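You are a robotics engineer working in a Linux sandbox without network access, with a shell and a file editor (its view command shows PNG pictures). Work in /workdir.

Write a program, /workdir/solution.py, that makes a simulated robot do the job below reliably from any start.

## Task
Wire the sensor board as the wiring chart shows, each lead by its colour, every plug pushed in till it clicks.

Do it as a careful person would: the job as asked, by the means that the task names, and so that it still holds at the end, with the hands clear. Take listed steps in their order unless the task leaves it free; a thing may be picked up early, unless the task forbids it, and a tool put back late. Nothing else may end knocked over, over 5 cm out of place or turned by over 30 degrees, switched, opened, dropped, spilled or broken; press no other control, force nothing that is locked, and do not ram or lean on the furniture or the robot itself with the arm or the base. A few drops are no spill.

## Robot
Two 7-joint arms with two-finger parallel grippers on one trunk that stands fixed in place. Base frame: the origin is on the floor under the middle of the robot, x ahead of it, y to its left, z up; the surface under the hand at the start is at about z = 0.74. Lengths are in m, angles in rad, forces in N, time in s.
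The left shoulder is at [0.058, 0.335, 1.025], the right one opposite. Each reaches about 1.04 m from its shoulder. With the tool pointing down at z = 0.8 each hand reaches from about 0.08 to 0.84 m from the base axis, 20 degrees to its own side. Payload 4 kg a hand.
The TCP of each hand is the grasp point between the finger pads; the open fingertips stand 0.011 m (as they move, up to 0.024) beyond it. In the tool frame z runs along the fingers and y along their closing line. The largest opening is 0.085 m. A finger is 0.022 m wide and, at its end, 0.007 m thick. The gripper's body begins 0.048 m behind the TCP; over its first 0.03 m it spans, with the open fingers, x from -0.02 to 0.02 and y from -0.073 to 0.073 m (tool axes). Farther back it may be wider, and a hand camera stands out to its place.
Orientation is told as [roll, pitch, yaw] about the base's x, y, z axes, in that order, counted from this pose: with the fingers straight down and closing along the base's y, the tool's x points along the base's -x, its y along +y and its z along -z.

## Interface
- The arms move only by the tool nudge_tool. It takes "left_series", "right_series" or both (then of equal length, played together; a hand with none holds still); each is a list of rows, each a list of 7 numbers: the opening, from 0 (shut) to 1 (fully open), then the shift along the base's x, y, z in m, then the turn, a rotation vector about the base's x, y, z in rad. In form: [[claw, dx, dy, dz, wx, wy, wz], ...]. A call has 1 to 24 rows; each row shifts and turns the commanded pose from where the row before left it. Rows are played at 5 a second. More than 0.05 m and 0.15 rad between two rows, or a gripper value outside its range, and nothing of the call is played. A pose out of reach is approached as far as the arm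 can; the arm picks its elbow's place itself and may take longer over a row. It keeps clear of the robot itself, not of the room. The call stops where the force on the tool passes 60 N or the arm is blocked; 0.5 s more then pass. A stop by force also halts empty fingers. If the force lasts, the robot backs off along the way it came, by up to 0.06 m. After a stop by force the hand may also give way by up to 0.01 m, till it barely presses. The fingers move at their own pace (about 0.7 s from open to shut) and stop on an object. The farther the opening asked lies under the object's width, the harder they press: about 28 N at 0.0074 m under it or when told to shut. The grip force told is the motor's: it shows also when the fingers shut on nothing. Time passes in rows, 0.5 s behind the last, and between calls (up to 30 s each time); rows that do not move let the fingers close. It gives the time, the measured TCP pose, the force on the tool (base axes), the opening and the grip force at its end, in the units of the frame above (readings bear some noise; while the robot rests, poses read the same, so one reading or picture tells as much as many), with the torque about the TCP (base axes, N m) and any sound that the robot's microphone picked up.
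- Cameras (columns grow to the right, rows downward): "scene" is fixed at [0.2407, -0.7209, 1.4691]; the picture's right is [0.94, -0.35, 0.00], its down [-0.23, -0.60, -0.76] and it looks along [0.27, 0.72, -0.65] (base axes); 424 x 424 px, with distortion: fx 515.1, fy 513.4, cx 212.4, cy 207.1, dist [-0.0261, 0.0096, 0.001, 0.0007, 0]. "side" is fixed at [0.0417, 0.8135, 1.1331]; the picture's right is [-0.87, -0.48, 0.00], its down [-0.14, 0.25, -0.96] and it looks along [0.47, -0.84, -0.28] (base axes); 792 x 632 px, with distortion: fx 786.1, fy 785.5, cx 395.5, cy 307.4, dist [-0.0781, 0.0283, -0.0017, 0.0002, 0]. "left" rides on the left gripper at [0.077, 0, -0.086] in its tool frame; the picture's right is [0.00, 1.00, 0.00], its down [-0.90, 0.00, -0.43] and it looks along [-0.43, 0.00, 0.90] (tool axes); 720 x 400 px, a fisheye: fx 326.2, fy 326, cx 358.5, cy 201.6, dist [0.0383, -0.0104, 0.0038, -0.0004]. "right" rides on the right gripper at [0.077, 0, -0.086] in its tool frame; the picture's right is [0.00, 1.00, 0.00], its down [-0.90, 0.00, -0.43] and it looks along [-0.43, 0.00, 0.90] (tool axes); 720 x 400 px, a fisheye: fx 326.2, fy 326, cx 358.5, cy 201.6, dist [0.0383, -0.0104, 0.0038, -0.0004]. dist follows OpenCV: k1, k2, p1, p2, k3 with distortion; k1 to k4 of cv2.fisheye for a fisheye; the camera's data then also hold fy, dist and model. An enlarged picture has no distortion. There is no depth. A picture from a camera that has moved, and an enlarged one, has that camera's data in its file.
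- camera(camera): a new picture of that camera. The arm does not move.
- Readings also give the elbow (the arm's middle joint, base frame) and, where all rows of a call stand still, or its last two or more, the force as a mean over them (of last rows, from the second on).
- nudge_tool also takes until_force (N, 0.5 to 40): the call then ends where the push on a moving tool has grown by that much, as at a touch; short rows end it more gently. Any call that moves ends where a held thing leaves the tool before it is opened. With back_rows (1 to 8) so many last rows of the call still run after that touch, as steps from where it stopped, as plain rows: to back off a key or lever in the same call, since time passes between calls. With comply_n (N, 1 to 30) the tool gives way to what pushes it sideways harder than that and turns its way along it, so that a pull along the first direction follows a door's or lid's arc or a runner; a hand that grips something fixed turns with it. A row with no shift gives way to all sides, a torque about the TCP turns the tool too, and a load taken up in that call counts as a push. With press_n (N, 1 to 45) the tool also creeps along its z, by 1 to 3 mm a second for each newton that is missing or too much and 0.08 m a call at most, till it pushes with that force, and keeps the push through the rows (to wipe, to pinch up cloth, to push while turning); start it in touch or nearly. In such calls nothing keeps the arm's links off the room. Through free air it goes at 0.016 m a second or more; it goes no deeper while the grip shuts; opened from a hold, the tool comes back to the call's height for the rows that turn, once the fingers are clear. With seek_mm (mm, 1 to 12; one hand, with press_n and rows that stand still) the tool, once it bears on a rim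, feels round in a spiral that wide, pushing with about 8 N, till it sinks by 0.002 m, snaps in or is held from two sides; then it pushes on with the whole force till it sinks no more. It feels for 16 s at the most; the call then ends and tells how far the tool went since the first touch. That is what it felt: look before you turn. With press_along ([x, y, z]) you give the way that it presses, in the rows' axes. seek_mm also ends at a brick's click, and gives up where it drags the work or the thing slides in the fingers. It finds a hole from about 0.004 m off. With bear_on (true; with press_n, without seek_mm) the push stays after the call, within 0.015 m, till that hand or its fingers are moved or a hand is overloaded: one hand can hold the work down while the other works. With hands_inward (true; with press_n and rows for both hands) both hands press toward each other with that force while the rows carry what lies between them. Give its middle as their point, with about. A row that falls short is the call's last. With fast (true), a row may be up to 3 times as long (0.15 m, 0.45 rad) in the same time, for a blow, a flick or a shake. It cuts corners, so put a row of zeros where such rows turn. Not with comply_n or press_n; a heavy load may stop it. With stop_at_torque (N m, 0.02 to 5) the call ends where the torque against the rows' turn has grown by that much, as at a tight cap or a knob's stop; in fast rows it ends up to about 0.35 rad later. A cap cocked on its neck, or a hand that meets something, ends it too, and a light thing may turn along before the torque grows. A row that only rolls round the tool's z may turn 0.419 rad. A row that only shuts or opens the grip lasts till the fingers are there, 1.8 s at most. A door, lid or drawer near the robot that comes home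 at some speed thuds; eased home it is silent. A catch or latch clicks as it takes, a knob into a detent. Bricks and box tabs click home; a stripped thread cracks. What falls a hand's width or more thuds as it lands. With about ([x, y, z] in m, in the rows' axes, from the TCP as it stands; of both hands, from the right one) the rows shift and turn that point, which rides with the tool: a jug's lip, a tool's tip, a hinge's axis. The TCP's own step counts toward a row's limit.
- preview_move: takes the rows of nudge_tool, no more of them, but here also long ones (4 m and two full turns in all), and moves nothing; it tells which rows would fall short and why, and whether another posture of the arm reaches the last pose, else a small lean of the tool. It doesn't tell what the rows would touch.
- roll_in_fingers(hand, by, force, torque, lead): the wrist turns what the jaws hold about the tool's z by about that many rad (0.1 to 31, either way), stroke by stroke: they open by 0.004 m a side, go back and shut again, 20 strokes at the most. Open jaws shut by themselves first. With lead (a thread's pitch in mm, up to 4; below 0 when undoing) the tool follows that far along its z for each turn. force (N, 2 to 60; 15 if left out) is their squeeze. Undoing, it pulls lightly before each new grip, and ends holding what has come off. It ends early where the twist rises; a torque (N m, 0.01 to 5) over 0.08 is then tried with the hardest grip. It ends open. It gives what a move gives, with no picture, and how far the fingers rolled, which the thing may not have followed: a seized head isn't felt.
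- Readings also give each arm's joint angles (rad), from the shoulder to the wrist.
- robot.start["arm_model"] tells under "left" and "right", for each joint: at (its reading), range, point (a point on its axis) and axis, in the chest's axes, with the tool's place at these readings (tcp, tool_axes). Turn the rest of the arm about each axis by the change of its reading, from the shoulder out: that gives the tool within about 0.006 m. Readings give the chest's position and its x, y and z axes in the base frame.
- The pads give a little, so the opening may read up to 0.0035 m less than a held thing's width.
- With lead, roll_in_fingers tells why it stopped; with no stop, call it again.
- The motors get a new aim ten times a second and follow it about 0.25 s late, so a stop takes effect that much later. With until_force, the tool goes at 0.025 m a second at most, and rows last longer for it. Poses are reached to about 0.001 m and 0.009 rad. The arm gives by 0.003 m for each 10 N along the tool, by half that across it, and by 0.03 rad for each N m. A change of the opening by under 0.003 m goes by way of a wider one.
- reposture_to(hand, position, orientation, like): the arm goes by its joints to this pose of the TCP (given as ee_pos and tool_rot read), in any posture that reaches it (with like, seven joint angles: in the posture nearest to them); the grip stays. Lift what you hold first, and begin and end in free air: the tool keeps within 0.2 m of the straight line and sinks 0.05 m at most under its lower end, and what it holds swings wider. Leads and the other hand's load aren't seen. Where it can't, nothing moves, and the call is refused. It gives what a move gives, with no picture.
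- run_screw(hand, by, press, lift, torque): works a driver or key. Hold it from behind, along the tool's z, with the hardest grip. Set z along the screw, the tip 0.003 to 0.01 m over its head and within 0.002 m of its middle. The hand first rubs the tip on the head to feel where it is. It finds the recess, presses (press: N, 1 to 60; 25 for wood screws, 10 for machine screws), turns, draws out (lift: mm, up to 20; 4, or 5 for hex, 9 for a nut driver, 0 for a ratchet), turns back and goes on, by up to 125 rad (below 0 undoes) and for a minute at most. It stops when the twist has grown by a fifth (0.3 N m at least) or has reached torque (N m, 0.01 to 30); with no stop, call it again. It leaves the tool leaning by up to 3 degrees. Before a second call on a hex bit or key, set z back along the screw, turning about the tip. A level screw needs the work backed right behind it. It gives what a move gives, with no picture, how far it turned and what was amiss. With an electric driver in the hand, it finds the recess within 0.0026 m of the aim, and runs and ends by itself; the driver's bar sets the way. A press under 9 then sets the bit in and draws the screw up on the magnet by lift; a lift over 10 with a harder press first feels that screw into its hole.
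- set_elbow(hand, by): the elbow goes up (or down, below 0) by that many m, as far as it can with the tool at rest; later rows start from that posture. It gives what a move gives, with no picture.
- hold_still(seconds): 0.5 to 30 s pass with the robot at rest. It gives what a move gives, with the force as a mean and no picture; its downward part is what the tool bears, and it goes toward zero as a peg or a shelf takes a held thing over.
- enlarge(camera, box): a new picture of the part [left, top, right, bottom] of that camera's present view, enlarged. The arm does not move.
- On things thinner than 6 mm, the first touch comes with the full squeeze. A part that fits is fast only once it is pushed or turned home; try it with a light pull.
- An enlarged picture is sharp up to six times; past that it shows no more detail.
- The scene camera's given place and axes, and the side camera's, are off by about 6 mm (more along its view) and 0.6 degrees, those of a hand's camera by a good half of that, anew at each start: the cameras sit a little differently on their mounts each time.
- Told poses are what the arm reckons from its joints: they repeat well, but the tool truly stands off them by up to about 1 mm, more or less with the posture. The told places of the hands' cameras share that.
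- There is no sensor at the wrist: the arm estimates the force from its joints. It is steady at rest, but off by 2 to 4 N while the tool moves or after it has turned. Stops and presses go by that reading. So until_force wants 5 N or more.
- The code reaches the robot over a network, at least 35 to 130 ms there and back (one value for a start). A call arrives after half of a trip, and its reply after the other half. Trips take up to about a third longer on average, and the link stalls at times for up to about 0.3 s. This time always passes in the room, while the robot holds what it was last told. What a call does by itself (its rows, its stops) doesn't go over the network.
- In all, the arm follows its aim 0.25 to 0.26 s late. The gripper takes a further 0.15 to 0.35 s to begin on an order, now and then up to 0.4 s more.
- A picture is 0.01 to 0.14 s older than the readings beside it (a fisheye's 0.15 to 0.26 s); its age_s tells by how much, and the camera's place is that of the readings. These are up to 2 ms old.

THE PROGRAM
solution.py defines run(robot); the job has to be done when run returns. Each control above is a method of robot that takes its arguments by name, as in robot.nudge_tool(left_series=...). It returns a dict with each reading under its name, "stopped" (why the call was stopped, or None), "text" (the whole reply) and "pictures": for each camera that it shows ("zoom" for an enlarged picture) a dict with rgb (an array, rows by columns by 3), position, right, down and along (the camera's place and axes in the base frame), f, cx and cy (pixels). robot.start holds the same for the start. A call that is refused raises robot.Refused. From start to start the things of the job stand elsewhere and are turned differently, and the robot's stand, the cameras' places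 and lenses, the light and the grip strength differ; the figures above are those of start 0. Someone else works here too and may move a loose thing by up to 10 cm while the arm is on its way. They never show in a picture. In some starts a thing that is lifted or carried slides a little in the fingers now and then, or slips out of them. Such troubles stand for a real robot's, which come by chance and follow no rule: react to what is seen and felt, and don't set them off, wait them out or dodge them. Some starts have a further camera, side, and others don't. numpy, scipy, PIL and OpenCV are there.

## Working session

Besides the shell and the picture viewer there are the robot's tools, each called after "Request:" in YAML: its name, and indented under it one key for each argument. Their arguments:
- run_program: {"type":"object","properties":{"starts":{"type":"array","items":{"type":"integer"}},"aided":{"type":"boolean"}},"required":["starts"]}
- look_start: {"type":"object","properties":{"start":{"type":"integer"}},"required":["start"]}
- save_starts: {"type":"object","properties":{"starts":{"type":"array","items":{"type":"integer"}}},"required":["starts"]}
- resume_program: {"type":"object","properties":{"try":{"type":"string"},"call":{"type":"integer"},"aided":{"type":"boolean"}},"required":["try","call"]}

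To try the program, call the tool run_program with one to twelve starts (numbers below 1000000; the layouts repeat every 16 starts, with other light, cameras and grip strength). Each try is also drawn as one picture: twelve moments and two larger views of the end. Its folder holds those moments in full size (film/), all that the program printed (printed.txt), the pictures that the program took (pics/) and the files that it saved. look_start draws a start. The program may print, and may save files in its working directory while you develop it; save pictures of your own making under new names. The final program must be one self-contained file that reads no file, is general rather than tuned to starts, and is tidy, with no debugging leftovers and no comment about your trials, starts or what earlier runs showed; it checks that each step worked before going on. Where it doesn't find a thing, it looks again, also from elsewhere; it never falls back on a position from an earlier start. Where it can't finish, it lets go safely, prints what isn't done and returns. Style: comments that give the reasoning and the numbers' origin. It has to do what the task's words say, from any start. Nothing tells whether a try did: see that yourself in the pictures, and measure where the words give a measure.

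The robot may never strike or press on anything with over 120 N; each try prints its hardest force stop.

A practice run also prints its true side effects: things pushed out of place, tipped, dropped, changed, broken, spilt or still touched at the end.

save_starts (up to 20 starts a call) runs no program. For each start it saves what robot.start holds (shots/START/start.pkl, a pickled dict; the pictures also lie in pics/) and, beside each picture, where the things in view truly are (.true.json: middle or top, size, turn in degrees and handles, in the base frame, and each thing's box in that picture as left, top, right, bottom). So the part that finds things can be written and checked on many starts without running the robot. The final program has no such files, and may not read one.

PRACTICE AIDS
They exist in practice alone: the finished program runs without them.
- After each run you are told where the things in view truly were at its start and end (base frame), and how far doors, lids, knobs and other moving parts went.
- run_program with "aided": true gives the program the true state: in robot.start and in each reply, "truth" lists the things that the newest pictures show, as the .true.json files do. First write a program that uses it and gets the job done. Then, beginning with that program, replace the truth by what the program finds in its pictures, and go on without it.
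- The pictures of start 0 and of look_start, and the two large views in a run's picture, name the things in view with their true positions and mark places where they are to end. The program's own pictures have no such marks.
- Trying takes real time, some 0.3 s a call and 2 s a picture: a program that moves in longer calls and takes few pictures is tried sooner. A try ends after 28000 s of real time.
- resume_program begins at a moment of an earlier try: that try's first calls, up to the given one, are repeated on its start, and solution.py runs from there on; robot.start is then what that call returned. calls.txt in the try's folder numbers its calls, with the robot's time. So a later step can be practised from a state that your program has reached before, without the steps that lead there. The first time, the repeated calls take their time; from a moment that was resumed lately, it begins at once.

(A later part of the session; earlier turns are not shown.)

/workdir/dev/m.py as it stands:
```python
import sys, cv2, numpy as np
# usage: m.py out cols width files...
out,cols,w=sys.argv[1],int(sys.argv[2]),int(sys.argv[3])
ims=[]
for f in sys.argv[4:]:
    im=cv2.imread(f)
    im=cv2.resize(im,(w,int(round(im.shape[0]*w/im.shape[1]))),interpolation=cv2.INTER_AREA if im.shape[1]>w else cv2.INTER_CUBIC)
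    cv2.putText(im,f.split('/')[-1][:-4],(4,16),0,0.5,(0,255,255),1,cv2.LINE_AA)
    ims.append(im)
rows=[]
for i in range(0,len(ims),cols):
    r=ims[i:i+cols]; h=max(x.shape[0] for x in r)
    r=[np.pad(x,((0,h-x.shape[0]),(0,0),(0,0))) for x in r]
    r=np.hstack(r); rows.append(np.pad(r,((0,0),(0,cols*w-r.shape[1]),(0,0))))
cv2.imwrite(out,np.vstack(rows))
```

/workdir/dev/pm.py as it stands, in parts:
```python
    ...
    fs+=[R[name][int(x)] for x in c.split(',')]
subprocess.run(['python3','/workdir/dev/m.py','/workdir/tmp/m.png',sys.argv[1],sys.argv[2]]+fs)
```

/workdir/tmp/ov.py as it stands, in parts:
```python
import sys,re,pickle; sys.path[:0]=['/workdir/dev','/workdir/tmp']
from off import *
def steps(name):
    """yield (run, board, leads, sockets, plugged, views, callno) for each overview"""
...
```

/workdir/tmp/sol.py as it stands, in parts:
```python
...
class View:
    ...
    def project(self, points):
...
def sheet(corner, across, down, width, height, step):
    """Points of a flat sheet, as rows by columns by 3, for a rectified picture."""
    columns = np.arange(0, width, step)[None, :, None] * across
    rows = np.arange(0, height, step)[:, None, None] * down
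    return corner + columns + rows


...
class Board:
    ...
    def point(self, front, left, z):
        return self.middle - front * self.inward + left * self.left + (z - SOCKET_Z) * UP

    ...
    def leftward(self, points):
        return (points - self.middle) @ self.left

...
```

Request:
run_program:
  starts: [15,37,46,51]

```text
start 15: the program ran to its end; ended at 580 s after 309 calls; force stops 0; side effects: none; picture: runs/019_start15/film.png
truly, at the start (base frame, m): yellow lead middle [0.513, 0.122, 0.743]; yellow plug middle [0.46, -0.04, 0.747], turned 169.0 degrees; yellow plug middle [0.502, -0.048, 0.747], turned 169.0 degrees; purple lead middle [0.404, -0.343, 0.743]; purple plug middle [0.373, -0.175, 0.747], turned -177.0 degrees; purple plug middle [0.415, -0.172, 0.747], turned -177.0 degrees; blue lead middle [0.671, 0.147, 0.789]; blue plug middle [0.578, 0.04, 0.747], turned -30.0 degrees; blue plug middle [0.613, 0.02, 0.747], turned -30.0 degrees; green lead middle [0.363, 0.184, 0.743]; green plug middle [0.345, 0.014, 0.747], turned -179.0 degrees; green plug middle [0.387, 0.015, 0.747], turned -179.0 degrees; orange lead middle [0.611, -0.289, 0.743]; orange plug middle [0.585, -0.12, 0.747], turned -178.0 degrees; orange plug middle [0.627, -0.119, 0.747], turned -179.0 degrees
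truly, at the end (base frame, m): yellow lead middle [0.505, 0.096, 0.76]; yellow plug middle [0.643, -0.083, 0.79], turned -108.0 degrees; yellow plug middle [0.643, 0.275, 0.789], turned -99.0 degrees; purple lead middle [0.533, -0.03, 0.781]; purple plug middle [0.643, -0.151, 0.791], turned -97.0 degrees; purple plug middle [0.643, 0.12, 0.79], turned 97.0 degrees; blue lead middle [0.498, -0.176, 0.759]; blue plug middle [0.643, -0.015, 0.789], turned 96.0 degrees; blue plug middle [0.644, -0.29, 0.79], turned -90.0 degrees; green lead middle [0.497, -0.262, 0.78]; green plug middle [0.644, -0.385, 0.79], turned -90.0 degrees; green plug middle [0.643, -0.185, 0.79], turned -94.0 degrees; orange lead middle [0.507, -0.299, 0.757]; orange plug middle [0.643, -0.117, 0.79], turned 85.0 degrees; orange plug middle [0.644, -0.48, 0.79], turned 79.0 degrees
4p 4~105 4d 6p 6d 1p 1d 3d 3p 5~97 5p 5d All leads are plugged in.
real s 573

start 37: the program ran to its end; ended at 725 s after 387 calls; force stops 0; side effects: none; picture: runs/019_start37/film.png
truly, at the start (base frame, m): yellow lead middle [0.459, 0.175, 0.747]; yellow plug middle [0.5, 0.013, 0.747], turned -158.0 degrees; yellow plug middle [0.539, 0.029, 0.747], turned -158.0 degrees; purple lead middle [0.414, -0.296, 0.743]; purple plug middle [0.443, -0.127, 0.747], turned 163.0 degrees; purple plug middle [0.483, -0.139, 0.747], turned 162.0 degrees; blue lead middle [0.576, 0.261, 0.744]; blue plug middle [0.621, 0.098, 0.747], turned -160.0 degrees; blue plug middle [0.66, 0.112, 0.747], turned -157.0 degrees; green lead middle [0.489, 0.283, 0.744]; green plug middle [0.417, 0.129, 0.747], turned 162.0 degrees; green plug middle [0.458, 0.115, 0.747], turned 162.0 degrees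; orange lead middle [0.647, -0.287, 0.743]; orange plug middle [0.608, -0.121, 0.747], turned -174.0 degrees; orange plug middle [0.65, -0.117, 0.747], turned -175.0 degrees
truly, at the end (base frame, m): yellow lead middle [0.552, 0.202, 0.764]; yellow plug middle [0.693, 0.017, 0.79], turned -89.0 degrees; yellow plug middle [0.693, 0.375, 0.79], turned 92.0 degrees; purple lead middle [0.557, 0.087, 0.762]; purple plug middle [0.693, -0.05, 0.79], turned -93.0 degrees; purple plug middle [0.693, 0.22, 0.79], turned -101.0 degrees; blue lead middle [0.542, -0.051, 0.758]; blue plug middle [0.694, -0.19, 0.79], turned 93.0 degrees; blue plug middle [0.693, 0.085, 0.789], turned -93.0 degrees; green lead middle [0.548, -0.18, 0.763]; green plug middle [0.693, -0.284, 0.79], turned -86.0 degrees; green plug middle [0.693, -0.085, 0.79], turned 87.0 degrees; orange lead middle [0.583, -0.198, 0.76]; orange plug middle [0.694, -0.38, 0.79], turned 59.0 degrees; orange plug middle [0.693, -0.017, 0.79], turned 90.0 degrees
4p 4d 1d 1p [119R] [128R] [137R] [146R] 5~70 5p 5d [222R] [232R] 6~164 6p 6d [306R] 3~130 3d 3p All leads are plugged in.
real s 686

start 46: the program ran to its end; ended at 549 s after 311 calls; force stops 0; side effects: none; picture: runs/019_start46/film.png
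truly, at the start (base frame, m): yellow lead middle [0.39, 0.115, 0.744]; yellow plug middle [0.39, -0.055, 0.747], turned 8.0 degrees; yellow plug middle [0.432, -0.051, 0.748], turned 8.0 degrees; purple lead middle [0.299, -0.303, 0.742]; purple plug middle [0.374, -0.15, 0.747], turned -34.0 degrees; purple plug middle [0.409, -0.173, 0.747], turned -34.0 degrees; blue lead middle [0.557, 0.211, 0.743]; blue plug middle [0.538, 0.05, 0.747], turned -15.0 degrees; blue plug middle [0.579, 0.039, 0.747], turned -14.0 degrees; green lead middle [0.352, 0.239, 0.743]; green plug middle [0.319, 0.072, 0.747], turned 176.0 degrees; green plug middle [0.361, 0.069, 0.748], turned -166.0 degrees; orange lead middle [0.576, -0.381, 0.743]; orange plug middle [0.541, -0.214, 0.747], turned -175.0 degrees; orange plug middle [0.583, -0.211, 0.747], turned -176.0 degrees
truly, at the end (base frame, m): yellow lead middle [0.481, 0.136, 0.787]; yellow plug middle [0.593, 0.325, 0.789], turned -84.0 degrees; yellow plug middle [0.593, -0.033, 0.789], turned -127.0 degrees; purple lead middle [0.469, 0.049, 0.767]; purple plug middle [0.593, -0.101, 0.79], turned -89.0 degrees; purple plug middle [0.593, 0.17, 0.789], turned -97.0 degrees; blue lead middle [0.457, -0.146, 0.782]; blue plug middle [0.593, -0.24, 0.79], turned 142.0 degrees; blue plug middle [0.593, 0.035, 0.79], turned 89.0 degrees; green lead middle [0.432, -0.229, 0.768]; green plug middle [0.593, -0.335, 0.789], turned 127.0 degrees; green plug middle [0.593, -0.135, 0.79], turned -85.0 degrees; orange lead middle [0.454, -0.235, 0.77]; orange plug middle [0.593, -0.067, 0.79], turned 13.0 degrees; orange plug middle [0.593, -0.43, 0.789], turned 91.0 degrees
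4p 4d 1d 1p 6d 6p 5p 5d [219R] [228R] 3~113 3p 3d All leads are plugged in.
real s 526

start 51: the program ran to its end; ended at 520 s after 291 calls; force stops 0; side effects: none; picture: runs/019_start51/film.png
truly, at the start (base frame, m): yellow lead middle [0.376, 0.188, 0.747]; yellow plug middle [0.409, 0.023, 0.747], turned -159.0 degrees; yellow plug middle [0.449, 0.038, 0.747], turned -159.0 degrees; purple lead middle [0.371, -0.318, 0.744]; purple plug middle [0.353, -0.147, 0.747], turned 0.0 degrees; purple plug middle [0.394, -0.151, 0.747], turned -179.0 degrees; blue lead middle [0.432, 0.287, 0.745]; blue plug middle [0.517, 0.14, 0.747], turned -138.0 degrees; blue plug middle [0.556, 0.167, 0.747], turned -146.0 degrees; green lead middle [0.42, 0.327, 0.743]; green plug middle [0.316, 0.192, 0.747], turned 151.0 degrees; green plug middle [0.351, 0.171, 0.747], turned 153.0 degrees; orange lead middle [0.467, -0.225, 0.744]; orange plug middle [0.532, -0.071, 0.747], turned 159.0 degrees; orange plug middle [0.571, -0.087, 0.747], turned 150.0 degrees; wiring chart middle [0.795, -0.019, 0.903], turned -90.0 degrees
truly, at the end (base frame, m): yellow lead middle [0.472, 0.215, 0.776]; yellow plug middle [0.593, 0.375, 0.79], turned -88.0 degrees; yellow plug middle [0.593, 0.017, 0.789], turned -113.0 degrees; purple lead middle [0.439, 0.083, 0.759]; purple plug middle [0.593, 0.22, 0.79], turned 77.0 degrees; purple plug middle [0.593, -0.051, 0.789], turned -18.0 degrees; blue lead middle [0.456, -0.021, 0.762]; blue plug middle [0.591, 0.085, 0.79], turned -85.0 degrees; blue plug middle [0.593, -0.189, 0.79], turned -68.0 degrees; green lead middle [0.462, -0.157, 0.761]; green plug middle [0.593, -0.085, 0.788], turned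 -103.0 degrees; green plug middle [0.594, -0.285, 0.79], turned 92.0 degrees; orange lead middle [0.455, -0.195, 0.76]; orange plug middle [0.593, -0.017, 0.789], turned 83.0 degrees; orange plug middle [0.594, -0.38, 0.79], turned 90.0 degrees
4p 4d 1p 1d 3p 3d 5d 5p 6~69 6d 6p All leads are plugged in.
real s 507
```

```bash
cd /workdir; cp -r src old/src_v6; cat > dev/tops.py <<'EOF'
# tops.py RUN [cols]: stitched top view of every overview
import sys; sys.path[:0]=['/workdir/dev','/workdir/tmp']
from ov import *
ims=[]
last=None
for r,board,leads,sockets,plugged,views,n in steps(sys.argv[1]):
    if len(sys.argv)>3 and not int(sys.argv[3])<=n<=int(sys.argv[4]): continue
    vs=sorted(views(),key=lambda v:-board.leftward(v.origin))
    area=S.sheet(board.point(-.03,.66,.742),-board.left,-board.inward,1.32,.45,.0022)
    half=area.shape[1]//2; parts=[]
    for v,a in zip(vs,(area[:,:half],area[:,half:])):
        p=v.project(a).astype(np.float32); im=cv2.remap(v.picture['rgb'],p[...,0],p[...,1],cv2.INTER_LINEAR); parts.append(np.clip(im*(140/np.mean(r.grey['left' if v is vs[0] else 'right'])),0,255).astype(np.uint8))
    im=np.ascontiguousarray(np.hstack(parts))
    if last is not None and np.abs(cv2.blur(im.astype(np.float32)-last,(3,3))).max(2).__gt__(40).sum()<60: continue
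    last=im.astype(np.float32); cv2.putText(im,str(n),(2,200),0,.5,(255,255,0),1); ims.append(im)
c=int(sys.argv[2]) if len(sys.argv)>2 else 3
while len(ims)%c: ims.append(0*ims[0])
cv2.imwrite('/workdir/tmp/m.png',np.vstack([np.hstack(ims[i:i+c]) for i in range(0,len(ims),c)])[...,::-1])
EOF
python3 dev/tops.py 019_start37; cp tmp/m.png tmp/m1.png; ls runs/019_start46/pics | grep scene | head -12 | tr '\n' ' '; python3 dev/m.py tmp/m2.png 6 300 $(ls runs/019_start46/pics/*scene.png | grep -v 000_ | head -12)
```

```text
000_scene.json 000_scene.png 041_scene.json 041_scene.png 043_scene.json 043_scene.png 045_scene.json 045_scene.png 047_scene.json 047_scene.png 049_scene.json 049_scene.png 
```

View /workdir/tmp/m1.png

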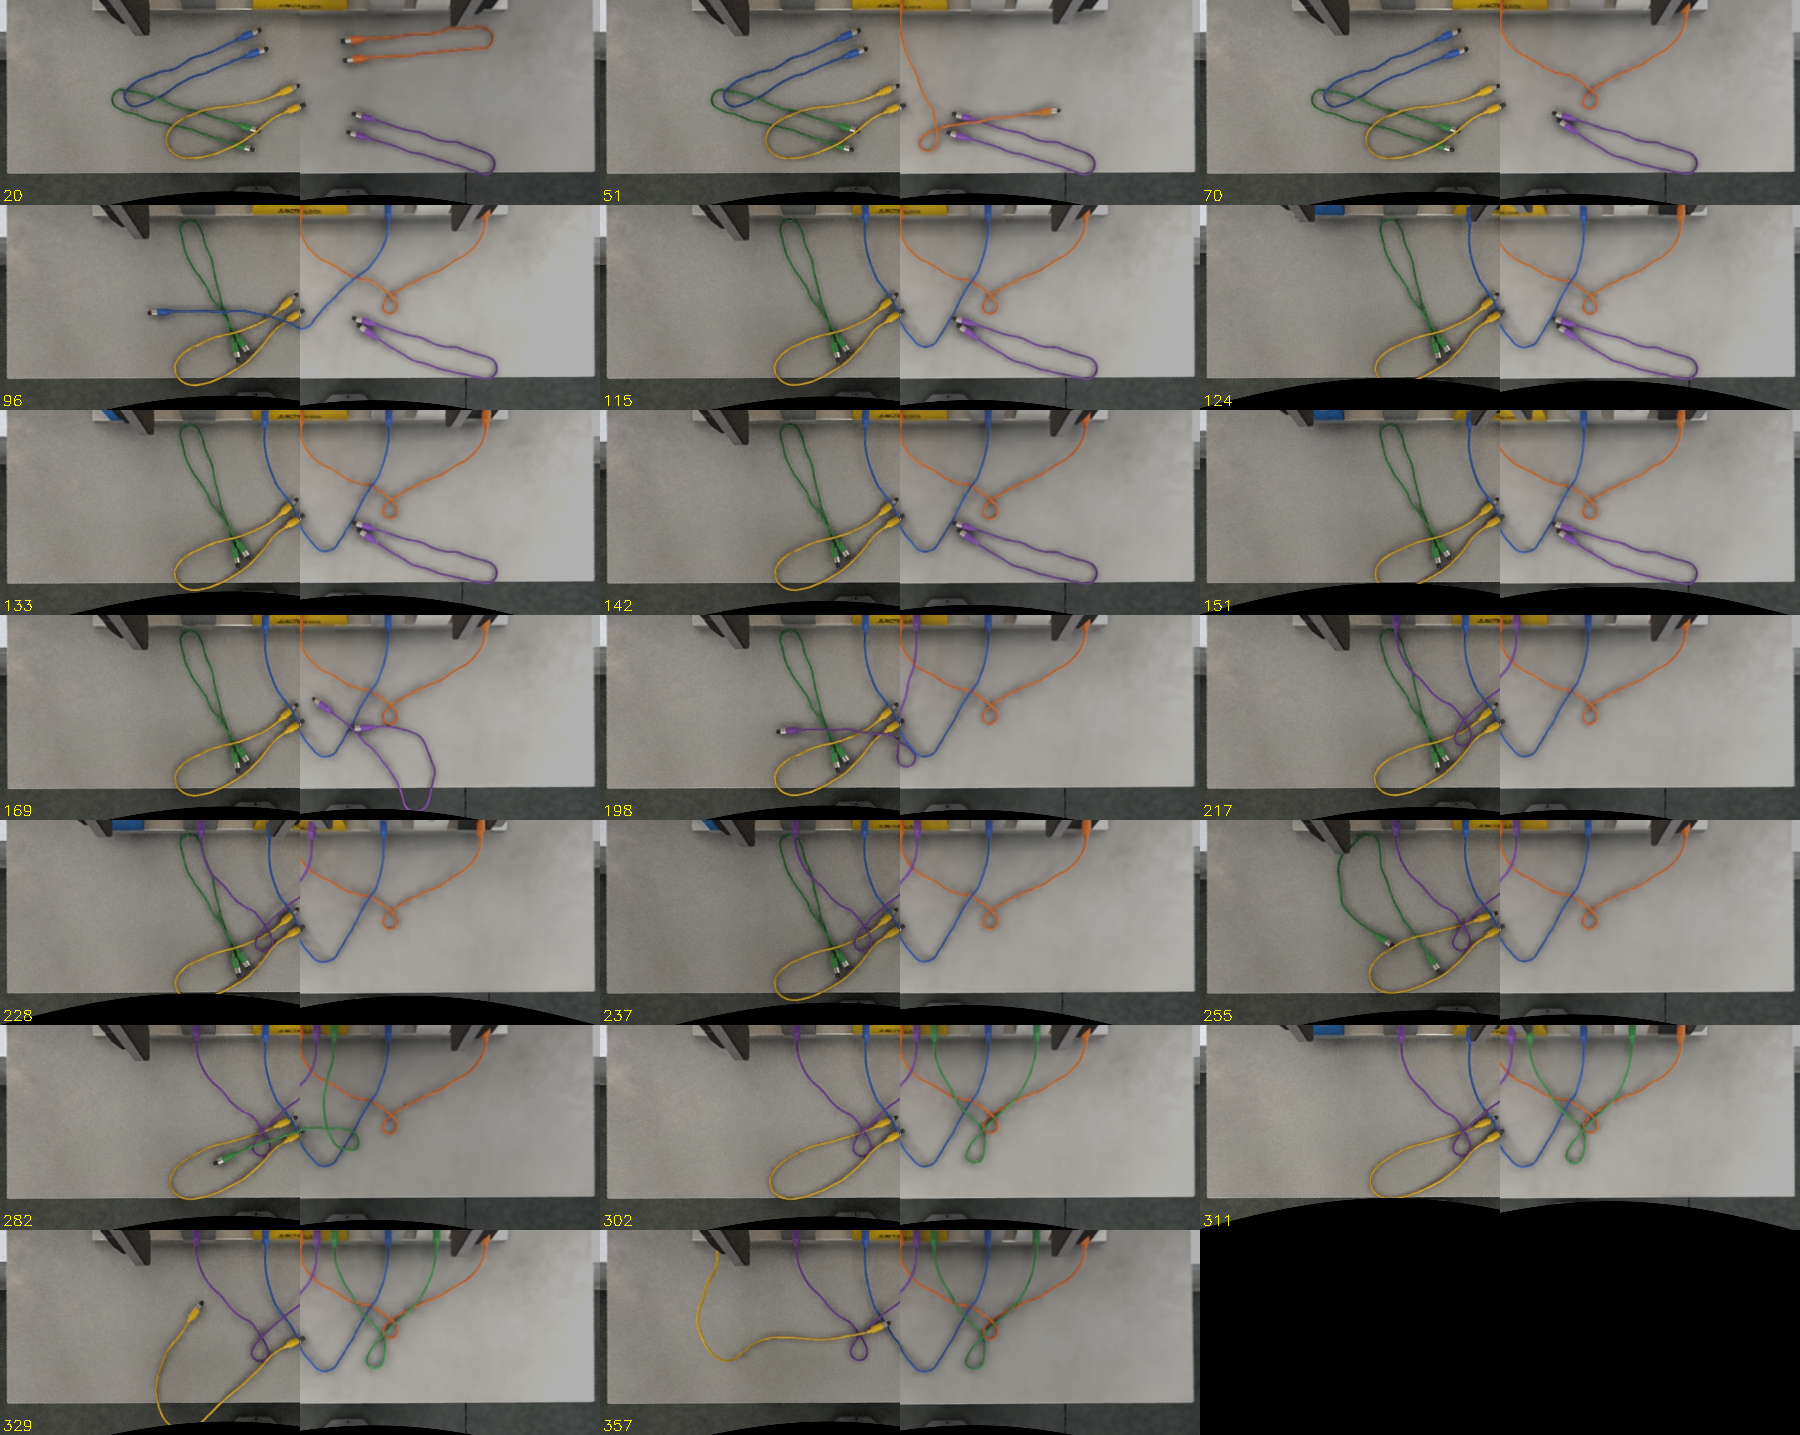

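View /workdir/tmp/m2.png

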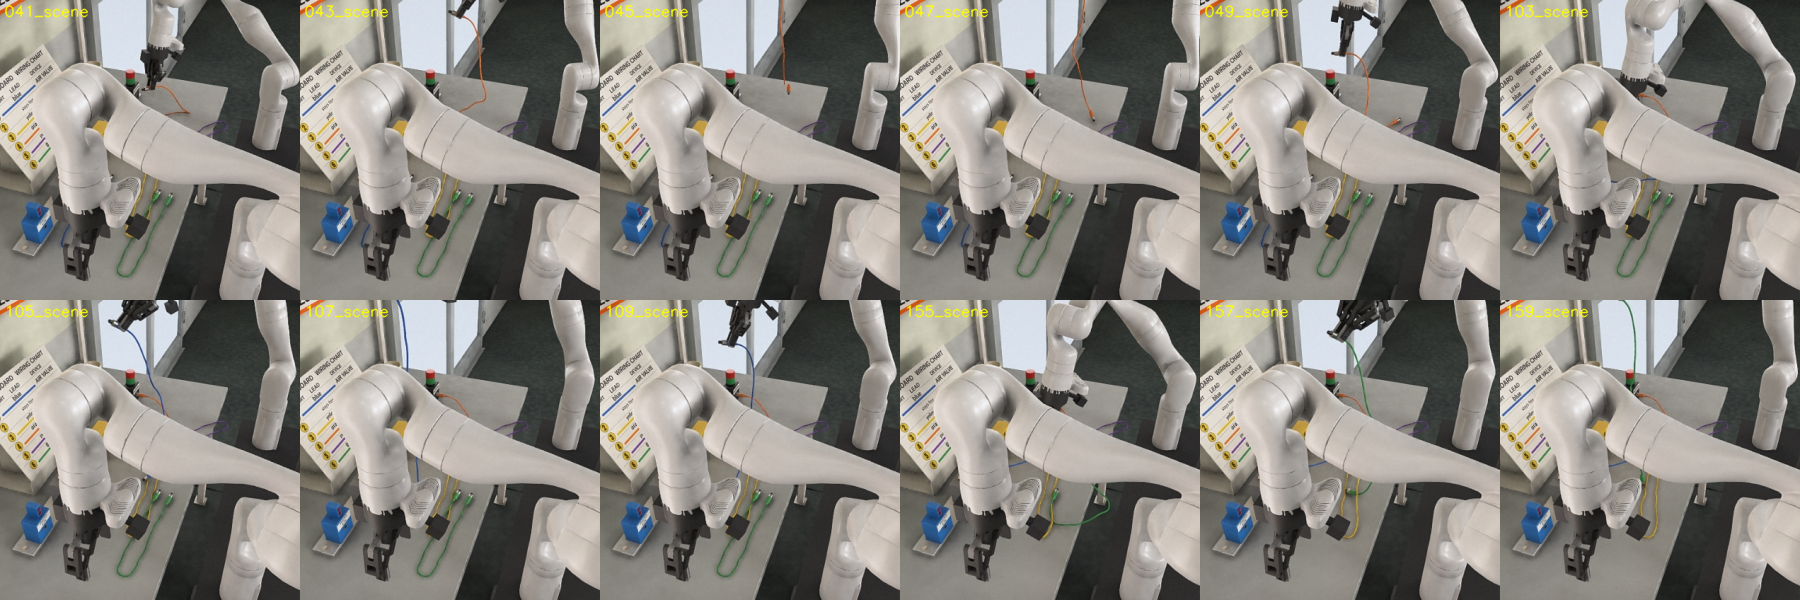

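```bash
cd /workdir && wc -l src/*.py && cat src/a_head.py src/b_view.py src/c_board.py
```

```text
  123 src/a_head.py
  143 src/b_view.py
  208 src/c_board.py
  186 src/d_plug.py
  238 src/e_table.py
  204 src/f_arms.py
  114 src/g_grip.py
  114 src/h_survey.py
  506 src/i_job.py
 1836 total
"""Wire the sensor board as its chart shows.

The program calibrates both hand cameras on the robot's own finger pads, finds
the sockets, reads the chart and the device labels, and then plugs in one lead
after the other. Each plug is gripped from above, measured in the fingers, set
before its socket and pushed in until it clicks. Lengths are in m, angles in
rad, forces in N; all places are in the base frame unless a comment says else.
"""
import re
from collections import Counter, namedtuple
from functools import cached_property, partial
from itertools import islice

import cv2
import numpy as np
from scipy import ndimage
from scipy.optimize import least_squares, linear_sum_assignment, minimize
from scipy.sparse.csgraph import dijkstra
from scipy.spatial.transform import Rotation

HANDS = ("left", "right")
SIDE = {"left": 1.0, "right": -1.0}
UP = np.array([0.0, 0.0, 1.0])

# The robot, from its description.
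TABLE_Z = 0.74
MAX_OPENING = 0.085
TOOL_DOWN = np.diag([-1.0, 1.0, -1.0])
CAMERA_IN_TOOL = np.array([0.077, 0.0, -0.086])
FINGER_HALF_WIDTH = 0.011
FINGER_THICKNESS = 0.007

# The parts, measured in enlarged pictures. A plug, counted from its tip: black
# nose to 11 mm, steel collar to 22 mm, then the coloured body and its boot.
PLUG_RADIUS = 0.0075
CABLE_RADIUS = 0.0022
PLUG_PROFILE = ((0.022, 0.0072), (0.043, 0.0072), (0.046, 0.0042), (0.055, 0.0032))
PLUG_LENGTH = PLUG_PROFILE[-1][0]
BODY_AT = 0.033
LYING_Z = TABLE_Z + PLUG_RADIUS
CABLE_Z = TABLE_Z + CABLE_RADIUS
# The shortest cable, boot to boot. It holds its plug out for about 70 mm.
CABLE_LENGTH = 0.54
STIFF_LENGTH = PLUG_LENGTH + 0.07
# All sockets lie in one upright plane, 50 mm over the table.
SOCKET_Z = TABLE_Z + 0.05
SEATED_DEPTH = 0.011
PORT_PITCH = 0.034
PORT_COUNT = 6
# The rail carries devices from 0.15 to 0.42 m on both sides of the block.
DEVICES_AT = 0.29
# The table's front edge lies this far before the sockets.
TABLE_DEPTH = 0.35
# The chart stands roughly this far behind the block and this high.
CHART_BEHIND = 0.2
CHART_Z = TABLE_Z + 0.16

# A hue in degrees, and how far from it a pixel's hue may be.
Colour = namedtuple("Colour", "hue spread")
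Lead = namedtuple("Lead", "name colour sockets")
Plug = namedtuple("Plug", "tip axis score")
# A place to take hold of a lead. axis and slack lead along it to the plug's tip,
# gap is how high over the table the fingertips stay, and risk is 0 if nothing
# is in their way, else 1 or more.
Handle = namedtuple("Handle", "point axis radius slack gap risk", defaults=(0.0,))

BLOCK_YELLOW = Colour(47.0, 12.0)


class Setback(Exception):
    """A step did not work; the job can go on after a new look."""


class GiveUp(Exception):
    """The job cannot go on."""


# A fit that breaks down on an odd picture is a setback like any other.
SETBACKS = (Setback, ValueError, IndexError, cv2.error)


def unit(v):
    v = np.asarray(v, float)
    return v / np.linalg.norm(v, axis=-1, keepdims=True)


def heading(yaw, pitch=0.0):
    return np.array([np.cos(yaw) * np.cos(pitch), np.sin(yaw) * np.cos(pitch), np.sin(pitch)])


def yaw_of(v):
    return float(np.arctan2(v[1], v[0]))


def excess(value):
    return np.maximum(value, 0.0)


def wrap(angle):
    return (angle + np.pi) % (2 * np.pi) - np.pi


def frame(axis):
    """Rows: the axis, the level direction to its left, and the one above it."""
    left = unit(np.cross(UP, axis))
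    return np.array([axis, left, np.cross(axis, left)])


def grid(*ranges):
    return np.stack(np.meshgrid(*ranges, indexing="ij"), -1).reshape(-1, len(ranges))


def disc(diameter):
    return cv2.getStructuringElement(cv2.MORPH_ELLIPSE, (diameter | 1, diameter | 1))


def blobs(mask, least_area):
    """The (column, row) pixels of each connected patch, the largest first."""
    count, labels, stats, _ = cv2.connectedComponentsWithStats(mask.astype(np.uint8))
    large = [i for i in range(1, count) if stats[i, cv2.CC_STAT_AREA] >= least_area]
    large.sort(key=lambda i: -stats[i, cv2.CC_STAT_AREA])
    return [np.argwhere(labels == i)[:, ::-1].astype(float) for i in large]


# ---------------------------------------------------------------- pictures

class View:
    """A hand camera's picture, white-balanced so that the table reads about 1."""

    def __init__(self, picture, grey, shift=(0.0, 0.0, 0.0)):
        self.picture = picture
        self.origin = np.asarray(picture["position"], float) + shift
        self.axes = np.array([picture[k] for k in ("right", "down", "along")], float)
        self.focal = np.array([picture["f"], picture.get("fy", picture["f"])])
        self.centre = np.array([picture["cx"], picture["cy"]])
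        self.fisheye = picture.get("model") == "fisheye"
        rgb = cv2.GaussianBlur(picture["rgb"].astype(np.float32), (0, 0), 0.6)
        rgb /= np.asarray(grey, np.float32)
        self.light = rgb.mean(2)
        self.value = rgb.max(2)
        self.hue = cv2.cvtColor(rgb, cv2.COLOR_RGB2HSV)[..., 0]
        # The added 0.1 keeps the grain of dark pixels from passing for colour.
        self.saturation = (self.value - rgb.min(2)) / (self.value + 0.1)
        self.masks = {}

    def _stretch(self, angle):
        return 1 + sum(k * angle ** (2 * i + 2) for i, k in enumerate(self.picture["dist"]))

    def project(self, points):
        c = (np.asarray(points) - self.origin) @ self.axes.T
        if self.fisheye:
            r = np.maximum(np.hypot(c[..., 0], c[..., 1]), 1e-9)
            angle = np.arctan2(r, c[..., 2])
            scale = angle * self._stretch(np.minimum(angle, 1.5)) / r
        else:
            scale = 1 / np.maximum(c[..., 2], 1e-4)
        return c[..., :2] * scale[..., None] * self.focal + self.centre

    def rays(self, pixels):
        q = (np.asarray(pixels, float) - self.centre) / self.focal
        depth = np.ones(q.shape[:-1])
        if self.fisheye:
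            r = np.maximum(np.linalg.norm(q, axis=-1), 1e-9)
            angle = r
            for _ in range(6):
                angle = r / self._stretch(angle)
            q, depth = q * (np.sin(angle) / r)[..., None], np.cos(angle)
        return unit(np.concatenate([q, depth[..., None]], -1)) @ self.axes

    def on_plane(self, pixels, point, normal):
        rays = self.rays(pixels)
        return self.origin + rays * ((point - self.origin) @ normal / (rays @ normal))[..., None]

    def shows(self, points):
        pixels = self.project(points)
        return np.all((pixels >= 0) & (pixels <= np.array(self.light.shape[::-1]) - 1), -1)

    def sample(self, image, points, outside=0.0):
        return sample_pixels(image, self.project(points), outside)

    def tint(self, colour):
        """Saturation where the hue is this colour's."""
        return self.saturation * np.clip((colour.spread - hues_apart(self.hue, colour.hue)) / 4 + 0.5, 0, 1)

    def mask(self, colour):
        """0 to 1: greys stay under a saturation of 0.15, the leads reach 0.45 or more."""
        if colour not in self.masks:
            self.masks[colour] = np.clip((self.tint(colour) - 0.15) / 0.2, 0, 1)
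        return self.masks[colour]


def hues_apart(one, other):
    return np.abs((one - other + 180) % 360 - 180)


def colour_among(hue, others):
    """A colour reaches half way to the next hue on either side, and 25 degrees at most."""
    above, below = (min([25.0] + [side * (each - hue) % 360 / 2 for each in others]) for side in (1, -1))
    return Colour(float(hue + (above - below) / 2), float(above + below) / 2)


def sample_pixels(image, pixels, outside=0.0):
    return ndimage.map_coordinates(image, [pixels[..., 1], pixels[..., 0]], order=1, cval=outside)


def sheet(corner, across, down, width, height, step):
    """Points of a flat sheet, as rows by columns by 3, for a rectified picture."""
    columns = np.arange(0, width, step)[None, :, None] * across
    rows = np.arange(0, height, step)[:, None, None] * down
    return corner + columns + rows


def square(middle, half):
    """A level sheet round a point, at 1 mm a pixel."""
    return sheet(middle - [half, half, 0], [1, 0, 0], [0, 1, 0], 2 * half, 2 * half, 0.001)


def table_grey(picture):
    """The table fills the upper middle of the picture when the hand points down."""
    rgb = picture["rgb"]
    height, width = rgb.shape[:2]
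    pixels = rgb[height // 20:height // 2, width // 6:-width // 6].reshape(-1, 3).astype(float)
    plain = (pixels.min(1) > 0.7 * pixels.max(1)) & (pixels.max(1) > 50)
    return np.median(pixels[plain] if plain.any() else pixels, 0)


def pad_edges(opening):
    """Edges of the open pads in the tool frame: points, their direction and the
    way to the brighter side. A pad is 22 by 37.5 mm and ends 11 mm beyond the
    TCP; its light back plate lies 1.5 to 6.9 mm behind the gripping face."""
    y = opening / 2
    edges = (((0.011, y + 0.0015, -0.0243), (0.011, y + 0.0015, 0.007), (0, 1, 0), 12),
             ((0.011, y + 0.0069, -0.0243), (0.011, y + 0.0069, -0.004), (0, -1, 0), 10),
             ((0.011, y + 0.0025, -0.0263), (0.011, y + 0.0059, -0.0263), (0, 0, 1), 5),
             ((-0.0105, y, -0.02), (-0.0105, y, 0.006), (-1, 0, 0), 10),
             ((-0.007, y, 0.011), (0.007, y, 0.011), (0, 0, 1), 8))
    one = np.array([(p, unit(np.subtract(b, a)), bright)
                    for a, b, bright, count in edges for p in np.linspace(a, b, count)])
    return np.concatenate([one, one * [1, -1, 1]]).transpose(1, 0, 2)


def camera_offset(view, tcp, rot, opening):
    """How far the camera truly sits from its told place (tool frame), and the
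    fit's quality, 0 to 1. The told place is off by several mm, which is more
    than a socket forgives; the pads in the picture show by how much."""
    points, along, bright = pad_edges(opening)
    base, ahead, aside = (view.project(tcp + p @ rot.T)
                          for p in (points, points + 1e-4 * along, points + 1e-4 * bright))
    normal = unit((ahead - base)[:, ::-1] * [-1, 1])
    normal *= np.sign(np.sum(normal * (aside - base), 1))[:, None]
    sharp = np.log(view.light + 0.06)

    def contrast(offset_mm, image):
        pixels = view.project(tcp + (points - offset_mm[..., None, :] / 1000) @ rot.T)
        step = sample_pixels(image, pixels + normal) - sample_pixels(image, pixels - normal)
        return np.tanh(step / 0.4).mean(-1)

    # The search spans four times the stated error; blurring widens its basin.
    coarse = grid(np.arange(-10, 11.0), np.arange(-10, 11.0), np.arange(-16, 17.0))
    blurred = cv2.GaussianBlur(sharp, (0, 0), 1.7)
    best = coarse[np.argmax(contrast(coarse, blurred))]
    simplex = best + np.vstack([np.zeros(3), 0.6 * np.eye(3)])
    fit = minimize(lambda mm: -contrast(mm, sharp), best, method="Nelder-Mead",
                   options={"initial_simplex": simplex, "xatol": 0.02, "fatol": 1e-4})
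    return fit.x / 1000, -fit.fun


# ---------------------------------------------------------------- the board

class Board:
    """The plane of the sockets: its middle on the block, and the way in."""

    def __init__(self, middle, yaw):
        self.middle = np.array([middle[0], middle[1], SOCKET_Z])
        self.yaw = yaw
        self.inward, self.left, _ = frame(heading(yaw))

    def point(self, front, left, z):
        return self.middle - front * self.inward + left * self.left + (z - SOCKET_Z) * UP

    def front(self, points):
        return (self.middle - points) @ self.inward

    def leftward(self, points):
        return (points - self.middle) @ self.left

    @classmethod
    def through(cls, sockets, middle):
        slope, at = np.polyfit(sockets[:, 1], sockets[:, 0], 1)
        return cls([at + slope * middle[1], middle[1]], float(np.arctan(-slope)))


def find_block(view):
    """Rough middle of the junction block, the one large yellow thing (210 mm
    long), or None. Rectified at 70 mm over the table, the mean of its height."""
    step = 0.003
    points = sheet(np.array([0.3, -0.6, TABLE_Z + 0.07]), [1, 0, 0], [0, 1, 0], 0.7, 1.2, step)
    yellow = (view.sample(view.mask(BLOCK_YELLOW), points) > 0.5).astype(np.uint8)
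    yellow = cv2.morphologyEx(cv2.morphologyEx(yellow, cv2.MORPH_CLOSE, disc(3)), cv2.MORPH_OPEN, disc(9))
    patches = blobs(yellow, 0.004 / step ** 2)
    if not patches:
        return None
    column, row = patches[0].mean(0).round().astype(int)
    return points[row, column]


def roundness(image, step):
    """For each pixel, the share of the variation within 10.5 mm that depends on
    the radius alone. A socket is a hole in a printed ring, so it scores near 1
    on a face of any colour, also black on black."""
    reach = int(0.0105 / step)
    radius = np.hypot(*np.mgrid[-reach:reach + 1, -reach:reach + 1])
    width = max(1.0, 0.0008 / step)
    inside = (radius <= reach).astype(np.float32)
    total, count = cv2.filter2D(image, -1, inside), inside.sum()
    spread = cv2.filter2D(image * image, -1, inside) - total ** 2 / count
    explained = -total ** 2 / count
    for low in np.arange(0, reach, width):
        ring = inside * ((radius >= low) & (radius < low + width))
        explained += cv2.filter2D(image, -1, ring) ** 2 / ring.sum()
    # The floor, a contrast of 6 %, keeps grain on a plain face from scoring.
    return explained / (spread + count * 0.06 ** 2)


def find_sockets(view, board, around, half_width, half_height):
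    """Sockets in a window of the board's plane, as (point, score), best first."""
    step, rim = 0.0005, 0.011
    corner = around + (half_width + rim) * board.left + (half_height + rim) * UP
    points = sheet(corner, -board.left, -UP, 2 * (half_width + rim), 2 * (half_height + rim), step)
    face = np.log(view.sample(view.value, points, 1.0) + 0.1).astype(np.float32)
    score = roundness(face, step)
    # The hole is darker than what lies round it.
    score[cv2.blur(face, (9, 9)) > cv2.blur(face, (37, 37))] = 0
    peaks = (score == ndimage.maximum_filter(score, 31)) & (score > 0.76)
    edge = int(rim / step)
    found = []
    for row, column in np.argwhere(peaks[edge:-edge, edge:-edge]) + edge:
        lines = (score[row, column - 1:column + 2], score[row - 1:row + 2, column])
        right, down = ((a - c) / (2 * (a - 2 * b + c) - 1e-9) for a, b, c in lines)
        found.append((points[row, column] - step * (right * board.left + down * UP), score[row, column]))
    return sorted(found, key=lambda f: -f[1])


def sockets_in_view(view, board, left, half_width, half_height):
    """Sockets seen from above; their known height gives their depth."""
    found = find_sockets(view, board, board.point(0, left, SOCKET_Z), half_width, half_height)
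    return [view.on_plane(view.project(point), SOCKET_Z * UP, UP) for point, _ in found]


def pick_ports(points):
    """Six of the points that stand in a row at the ports' pitch, left to right."""
    points = np.array(points).reshape(-1, 3)
    for first in points:
        for last in points[points[:, 1] < first[1]]:
            if abs(np.linalg.norm(last - first) / (PORT_COUNT - 1) - PORT_PITCH) < 0.0015:
                apart = np.linalg.norm(np.linspace(first, last, PORT_COUNT)[:, None] - points, axis=2)
                if apart.min(1).max() < 0.003:
                    return points[apart.argmin(1)]
    return None


# ---------------------------------------------------------------- reading

def runs_of(flags):
    edges = np.flatnonzero(np.diff(np.r_[0, flags.astype(int), 0]))
    return list(zip(edges[::2], edges[1::2]))


def ink_of(view, points):
    """Black print on white paper in a rectified patch, 0 to 1. A lead that
    hangs before the print is coloured, and so is left out."""
    value = view.sample(view.value, points, 1.0)
    ink = np.clip((0.85 - value / np.percentile(value, 85)) / 0.35, 0, 1)
    ink *= view.sample(view.saturation, points) < 0.3
    # What is dark at the patch's ends lies beyond the paper's edge.
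    _, labels = cv2.connectedComponents((ink > 0.25).astype(np.uint8))
    return ink * ~np.isin(labels, np.r_[0, labels[:, 0], labels[:, -1]])


def word_picture(ink):
    """The lines of print set in a row, in a fixed size, ready for correlation.
    Chart and labels use one typeface, so names are compared without spelling them."""
    lines = [ink[a:b] for a, b in runs_of((ink > 0.4).sum(1) >= 0.03 * ink.shape[1])]
    tallest = max((len(line) for line in lines), default=0)
    parts = []
    for line in (line for line in lines if len(line) > max(0.6 * tallest, 5)):
        columns = np.flatnonzero((line > 0.4).sum(0) >= 2)
        if len(columns) > 5:
            line = line[:, columns[0]:columns[-1] + 1].astype(np.float32)
            # A space between words is about 0.45 of the letters' height.
            parts += [cv2.resize(line, (max(1, round(line.shape[1] * 20 / len(line))), 20)), np.zeros((20, 9))]
    if not parts:
        return None
    word = cv2.resize(np.hstack(parts[:-1]), (160, 20), interpolation=cv2.INTER_AREA)
    word = cv2.GaussianBlur(word, (0, 0), 2.0, sigmaY=1.2)
    return unit((word - word.mean()).ravel())


def read_label(view, board, socket):
    """A device's label is 66 mm wide and spans 13 to 38 mm over its socket."""
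    corner = socket + 0.032 * board.left + 0.0372 * UP
    return word_picture(ink_of(view, sheet(corner, -board.left, -UP, 0.064, 0.023, 0.00025)))


def chart_marks(saturation, step):
    """In a roughly upright picture of the chart: the middles of its six discs,
    top first, and its coloured bars as (left end, right end); or None."""
    discs, bars = [], []
    for patch in blobs(saturation > 0.28, 0.0002 / step ** 2):
        middle, sides, _ = cv2.minAreaRect(patch.astype(np.float32))
        short, long = np.sort(sides) * step
        # Discs measure about 30 mm and bars 200 by 7 mm, give or take a third.
        if 0.018 < short and long < min(1.4 * short, 0.05):
            discs.append(np.array(middle))
        elif 0.12 < long < 0.3 and short < 0.016 and len(patch) * step ** 2 > 0.6 * short * long:
            along = np.linalg.svd(patch - middle, full_matrices=False)[2][0]
            bars.append(middle + np.outer([-1, 1], along * np.sign(along[0])) * long / step / 2)
    # The discs stand in one column; anything else that is round stands off it.
    discs = [d for d in discs if sum(abs(d[0] - e[0]) < 0.04 / step for e in discs) >= PORT_COUNT]
    return (np.array(sorted(discs, key=lambda d: d[1])), bars) if len(discs) == PORT_COUNT else None


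def read_chart(view, board):
    """The chart's rows as (port index, hue, name picture), or None. A row is a
    yellow disc with the port's number, counted from the top, a bar in the
    lead's colour and the device's name; a port that stays free has no bar."""
    # The chart leans back by about 30 degrees behind the block. This plane is
    # only a guess that sets the print upright; the bars give the exact frame.
    step = 0.0007
    down = -(np.cos(0.52) * UP + np.sin(0.52) * board.inward)
    corner = board.point(-CHART_BEHIND, 0.5, CHART_Z) - 0.26 * down
    marks = chart_marks(view.sample(view.saturation, sheet(corner, -board.left, down, 1.0, 0.52, step)), step)
    if marks is None:
        return None
    discs, ends = marks[0], {}
    for bar in marks[1]:
        apart = np.linalg.norm(discs - bar[0], axis=1)
        if apart.min() < 0.8 * np.linalg.norm(discs[1] - discs[0]):
            ends[int(apart.argmin())] = bar
    if len(ends) < 2:
        return None
    frame_of_chart = cv2.findHomography(np.array([[(0, i), (1, i)] for i in ends], float).reshape(-1, 2),
                                        np.array(list(ends.values())).reshape(-1, 2))[0]

    def cell(across, rows):
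        """Points at these places: across in bar lengths, down in rows."""
        pixels = cv2.perspectiveTransform(np.dstack(np.meshgrid(across, rows)), frame_of_chart)
        return corner + step * (pixels[..., :1] * -board.left + pixels[..., 1:] * down)

    rows = []
    for port in range(PORT_COUNT):
        bar = cell(np.linspace(0.1, 0.9, 80), [float(port)])
        if port in ends:
            turn = view.sample(np.exp(1j * np.radians(view.hue)), bar).mean()
            # The name fills the last column, which is nearly as wide as a bar is long.
            print_area = cell(np.linspace(1.02, 1.85, 360), port + np.linspace(-0.55, 0.2, 70))
            name = word_picture(ink_of(view, print_area)) if view.shows(print_area).all() else None
            rows.append((port, np.degrees(np.angle(turn)) % 360, name))
        elif np.mean(view.sample(view.saturation, bar) > 0.28) > 0.1:
            return None
    return None if any(name is None for _, _, name in rows) else rows


def match_names(names, labels):
    """For each name the index of its label."""
    if len(labels) < len(names):
        raise Setback("not all devices on the chart were found on the rail")
    likeness = np.array(names) @ np.array(labels).T
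    rows, columns = linear_sum_assignment(-likeness)
    # Equal words correlate by 0.7 or more, different ones by under 0.3. One
    # label may be partly covered, if it is the only one that is left over.
    if np.sum(likeness[rows, columns] < 0.55) > (len(labels) == len(names)):
        raise Setback("the devices' labels do not clearly match the chart")
    return list(columns)
```

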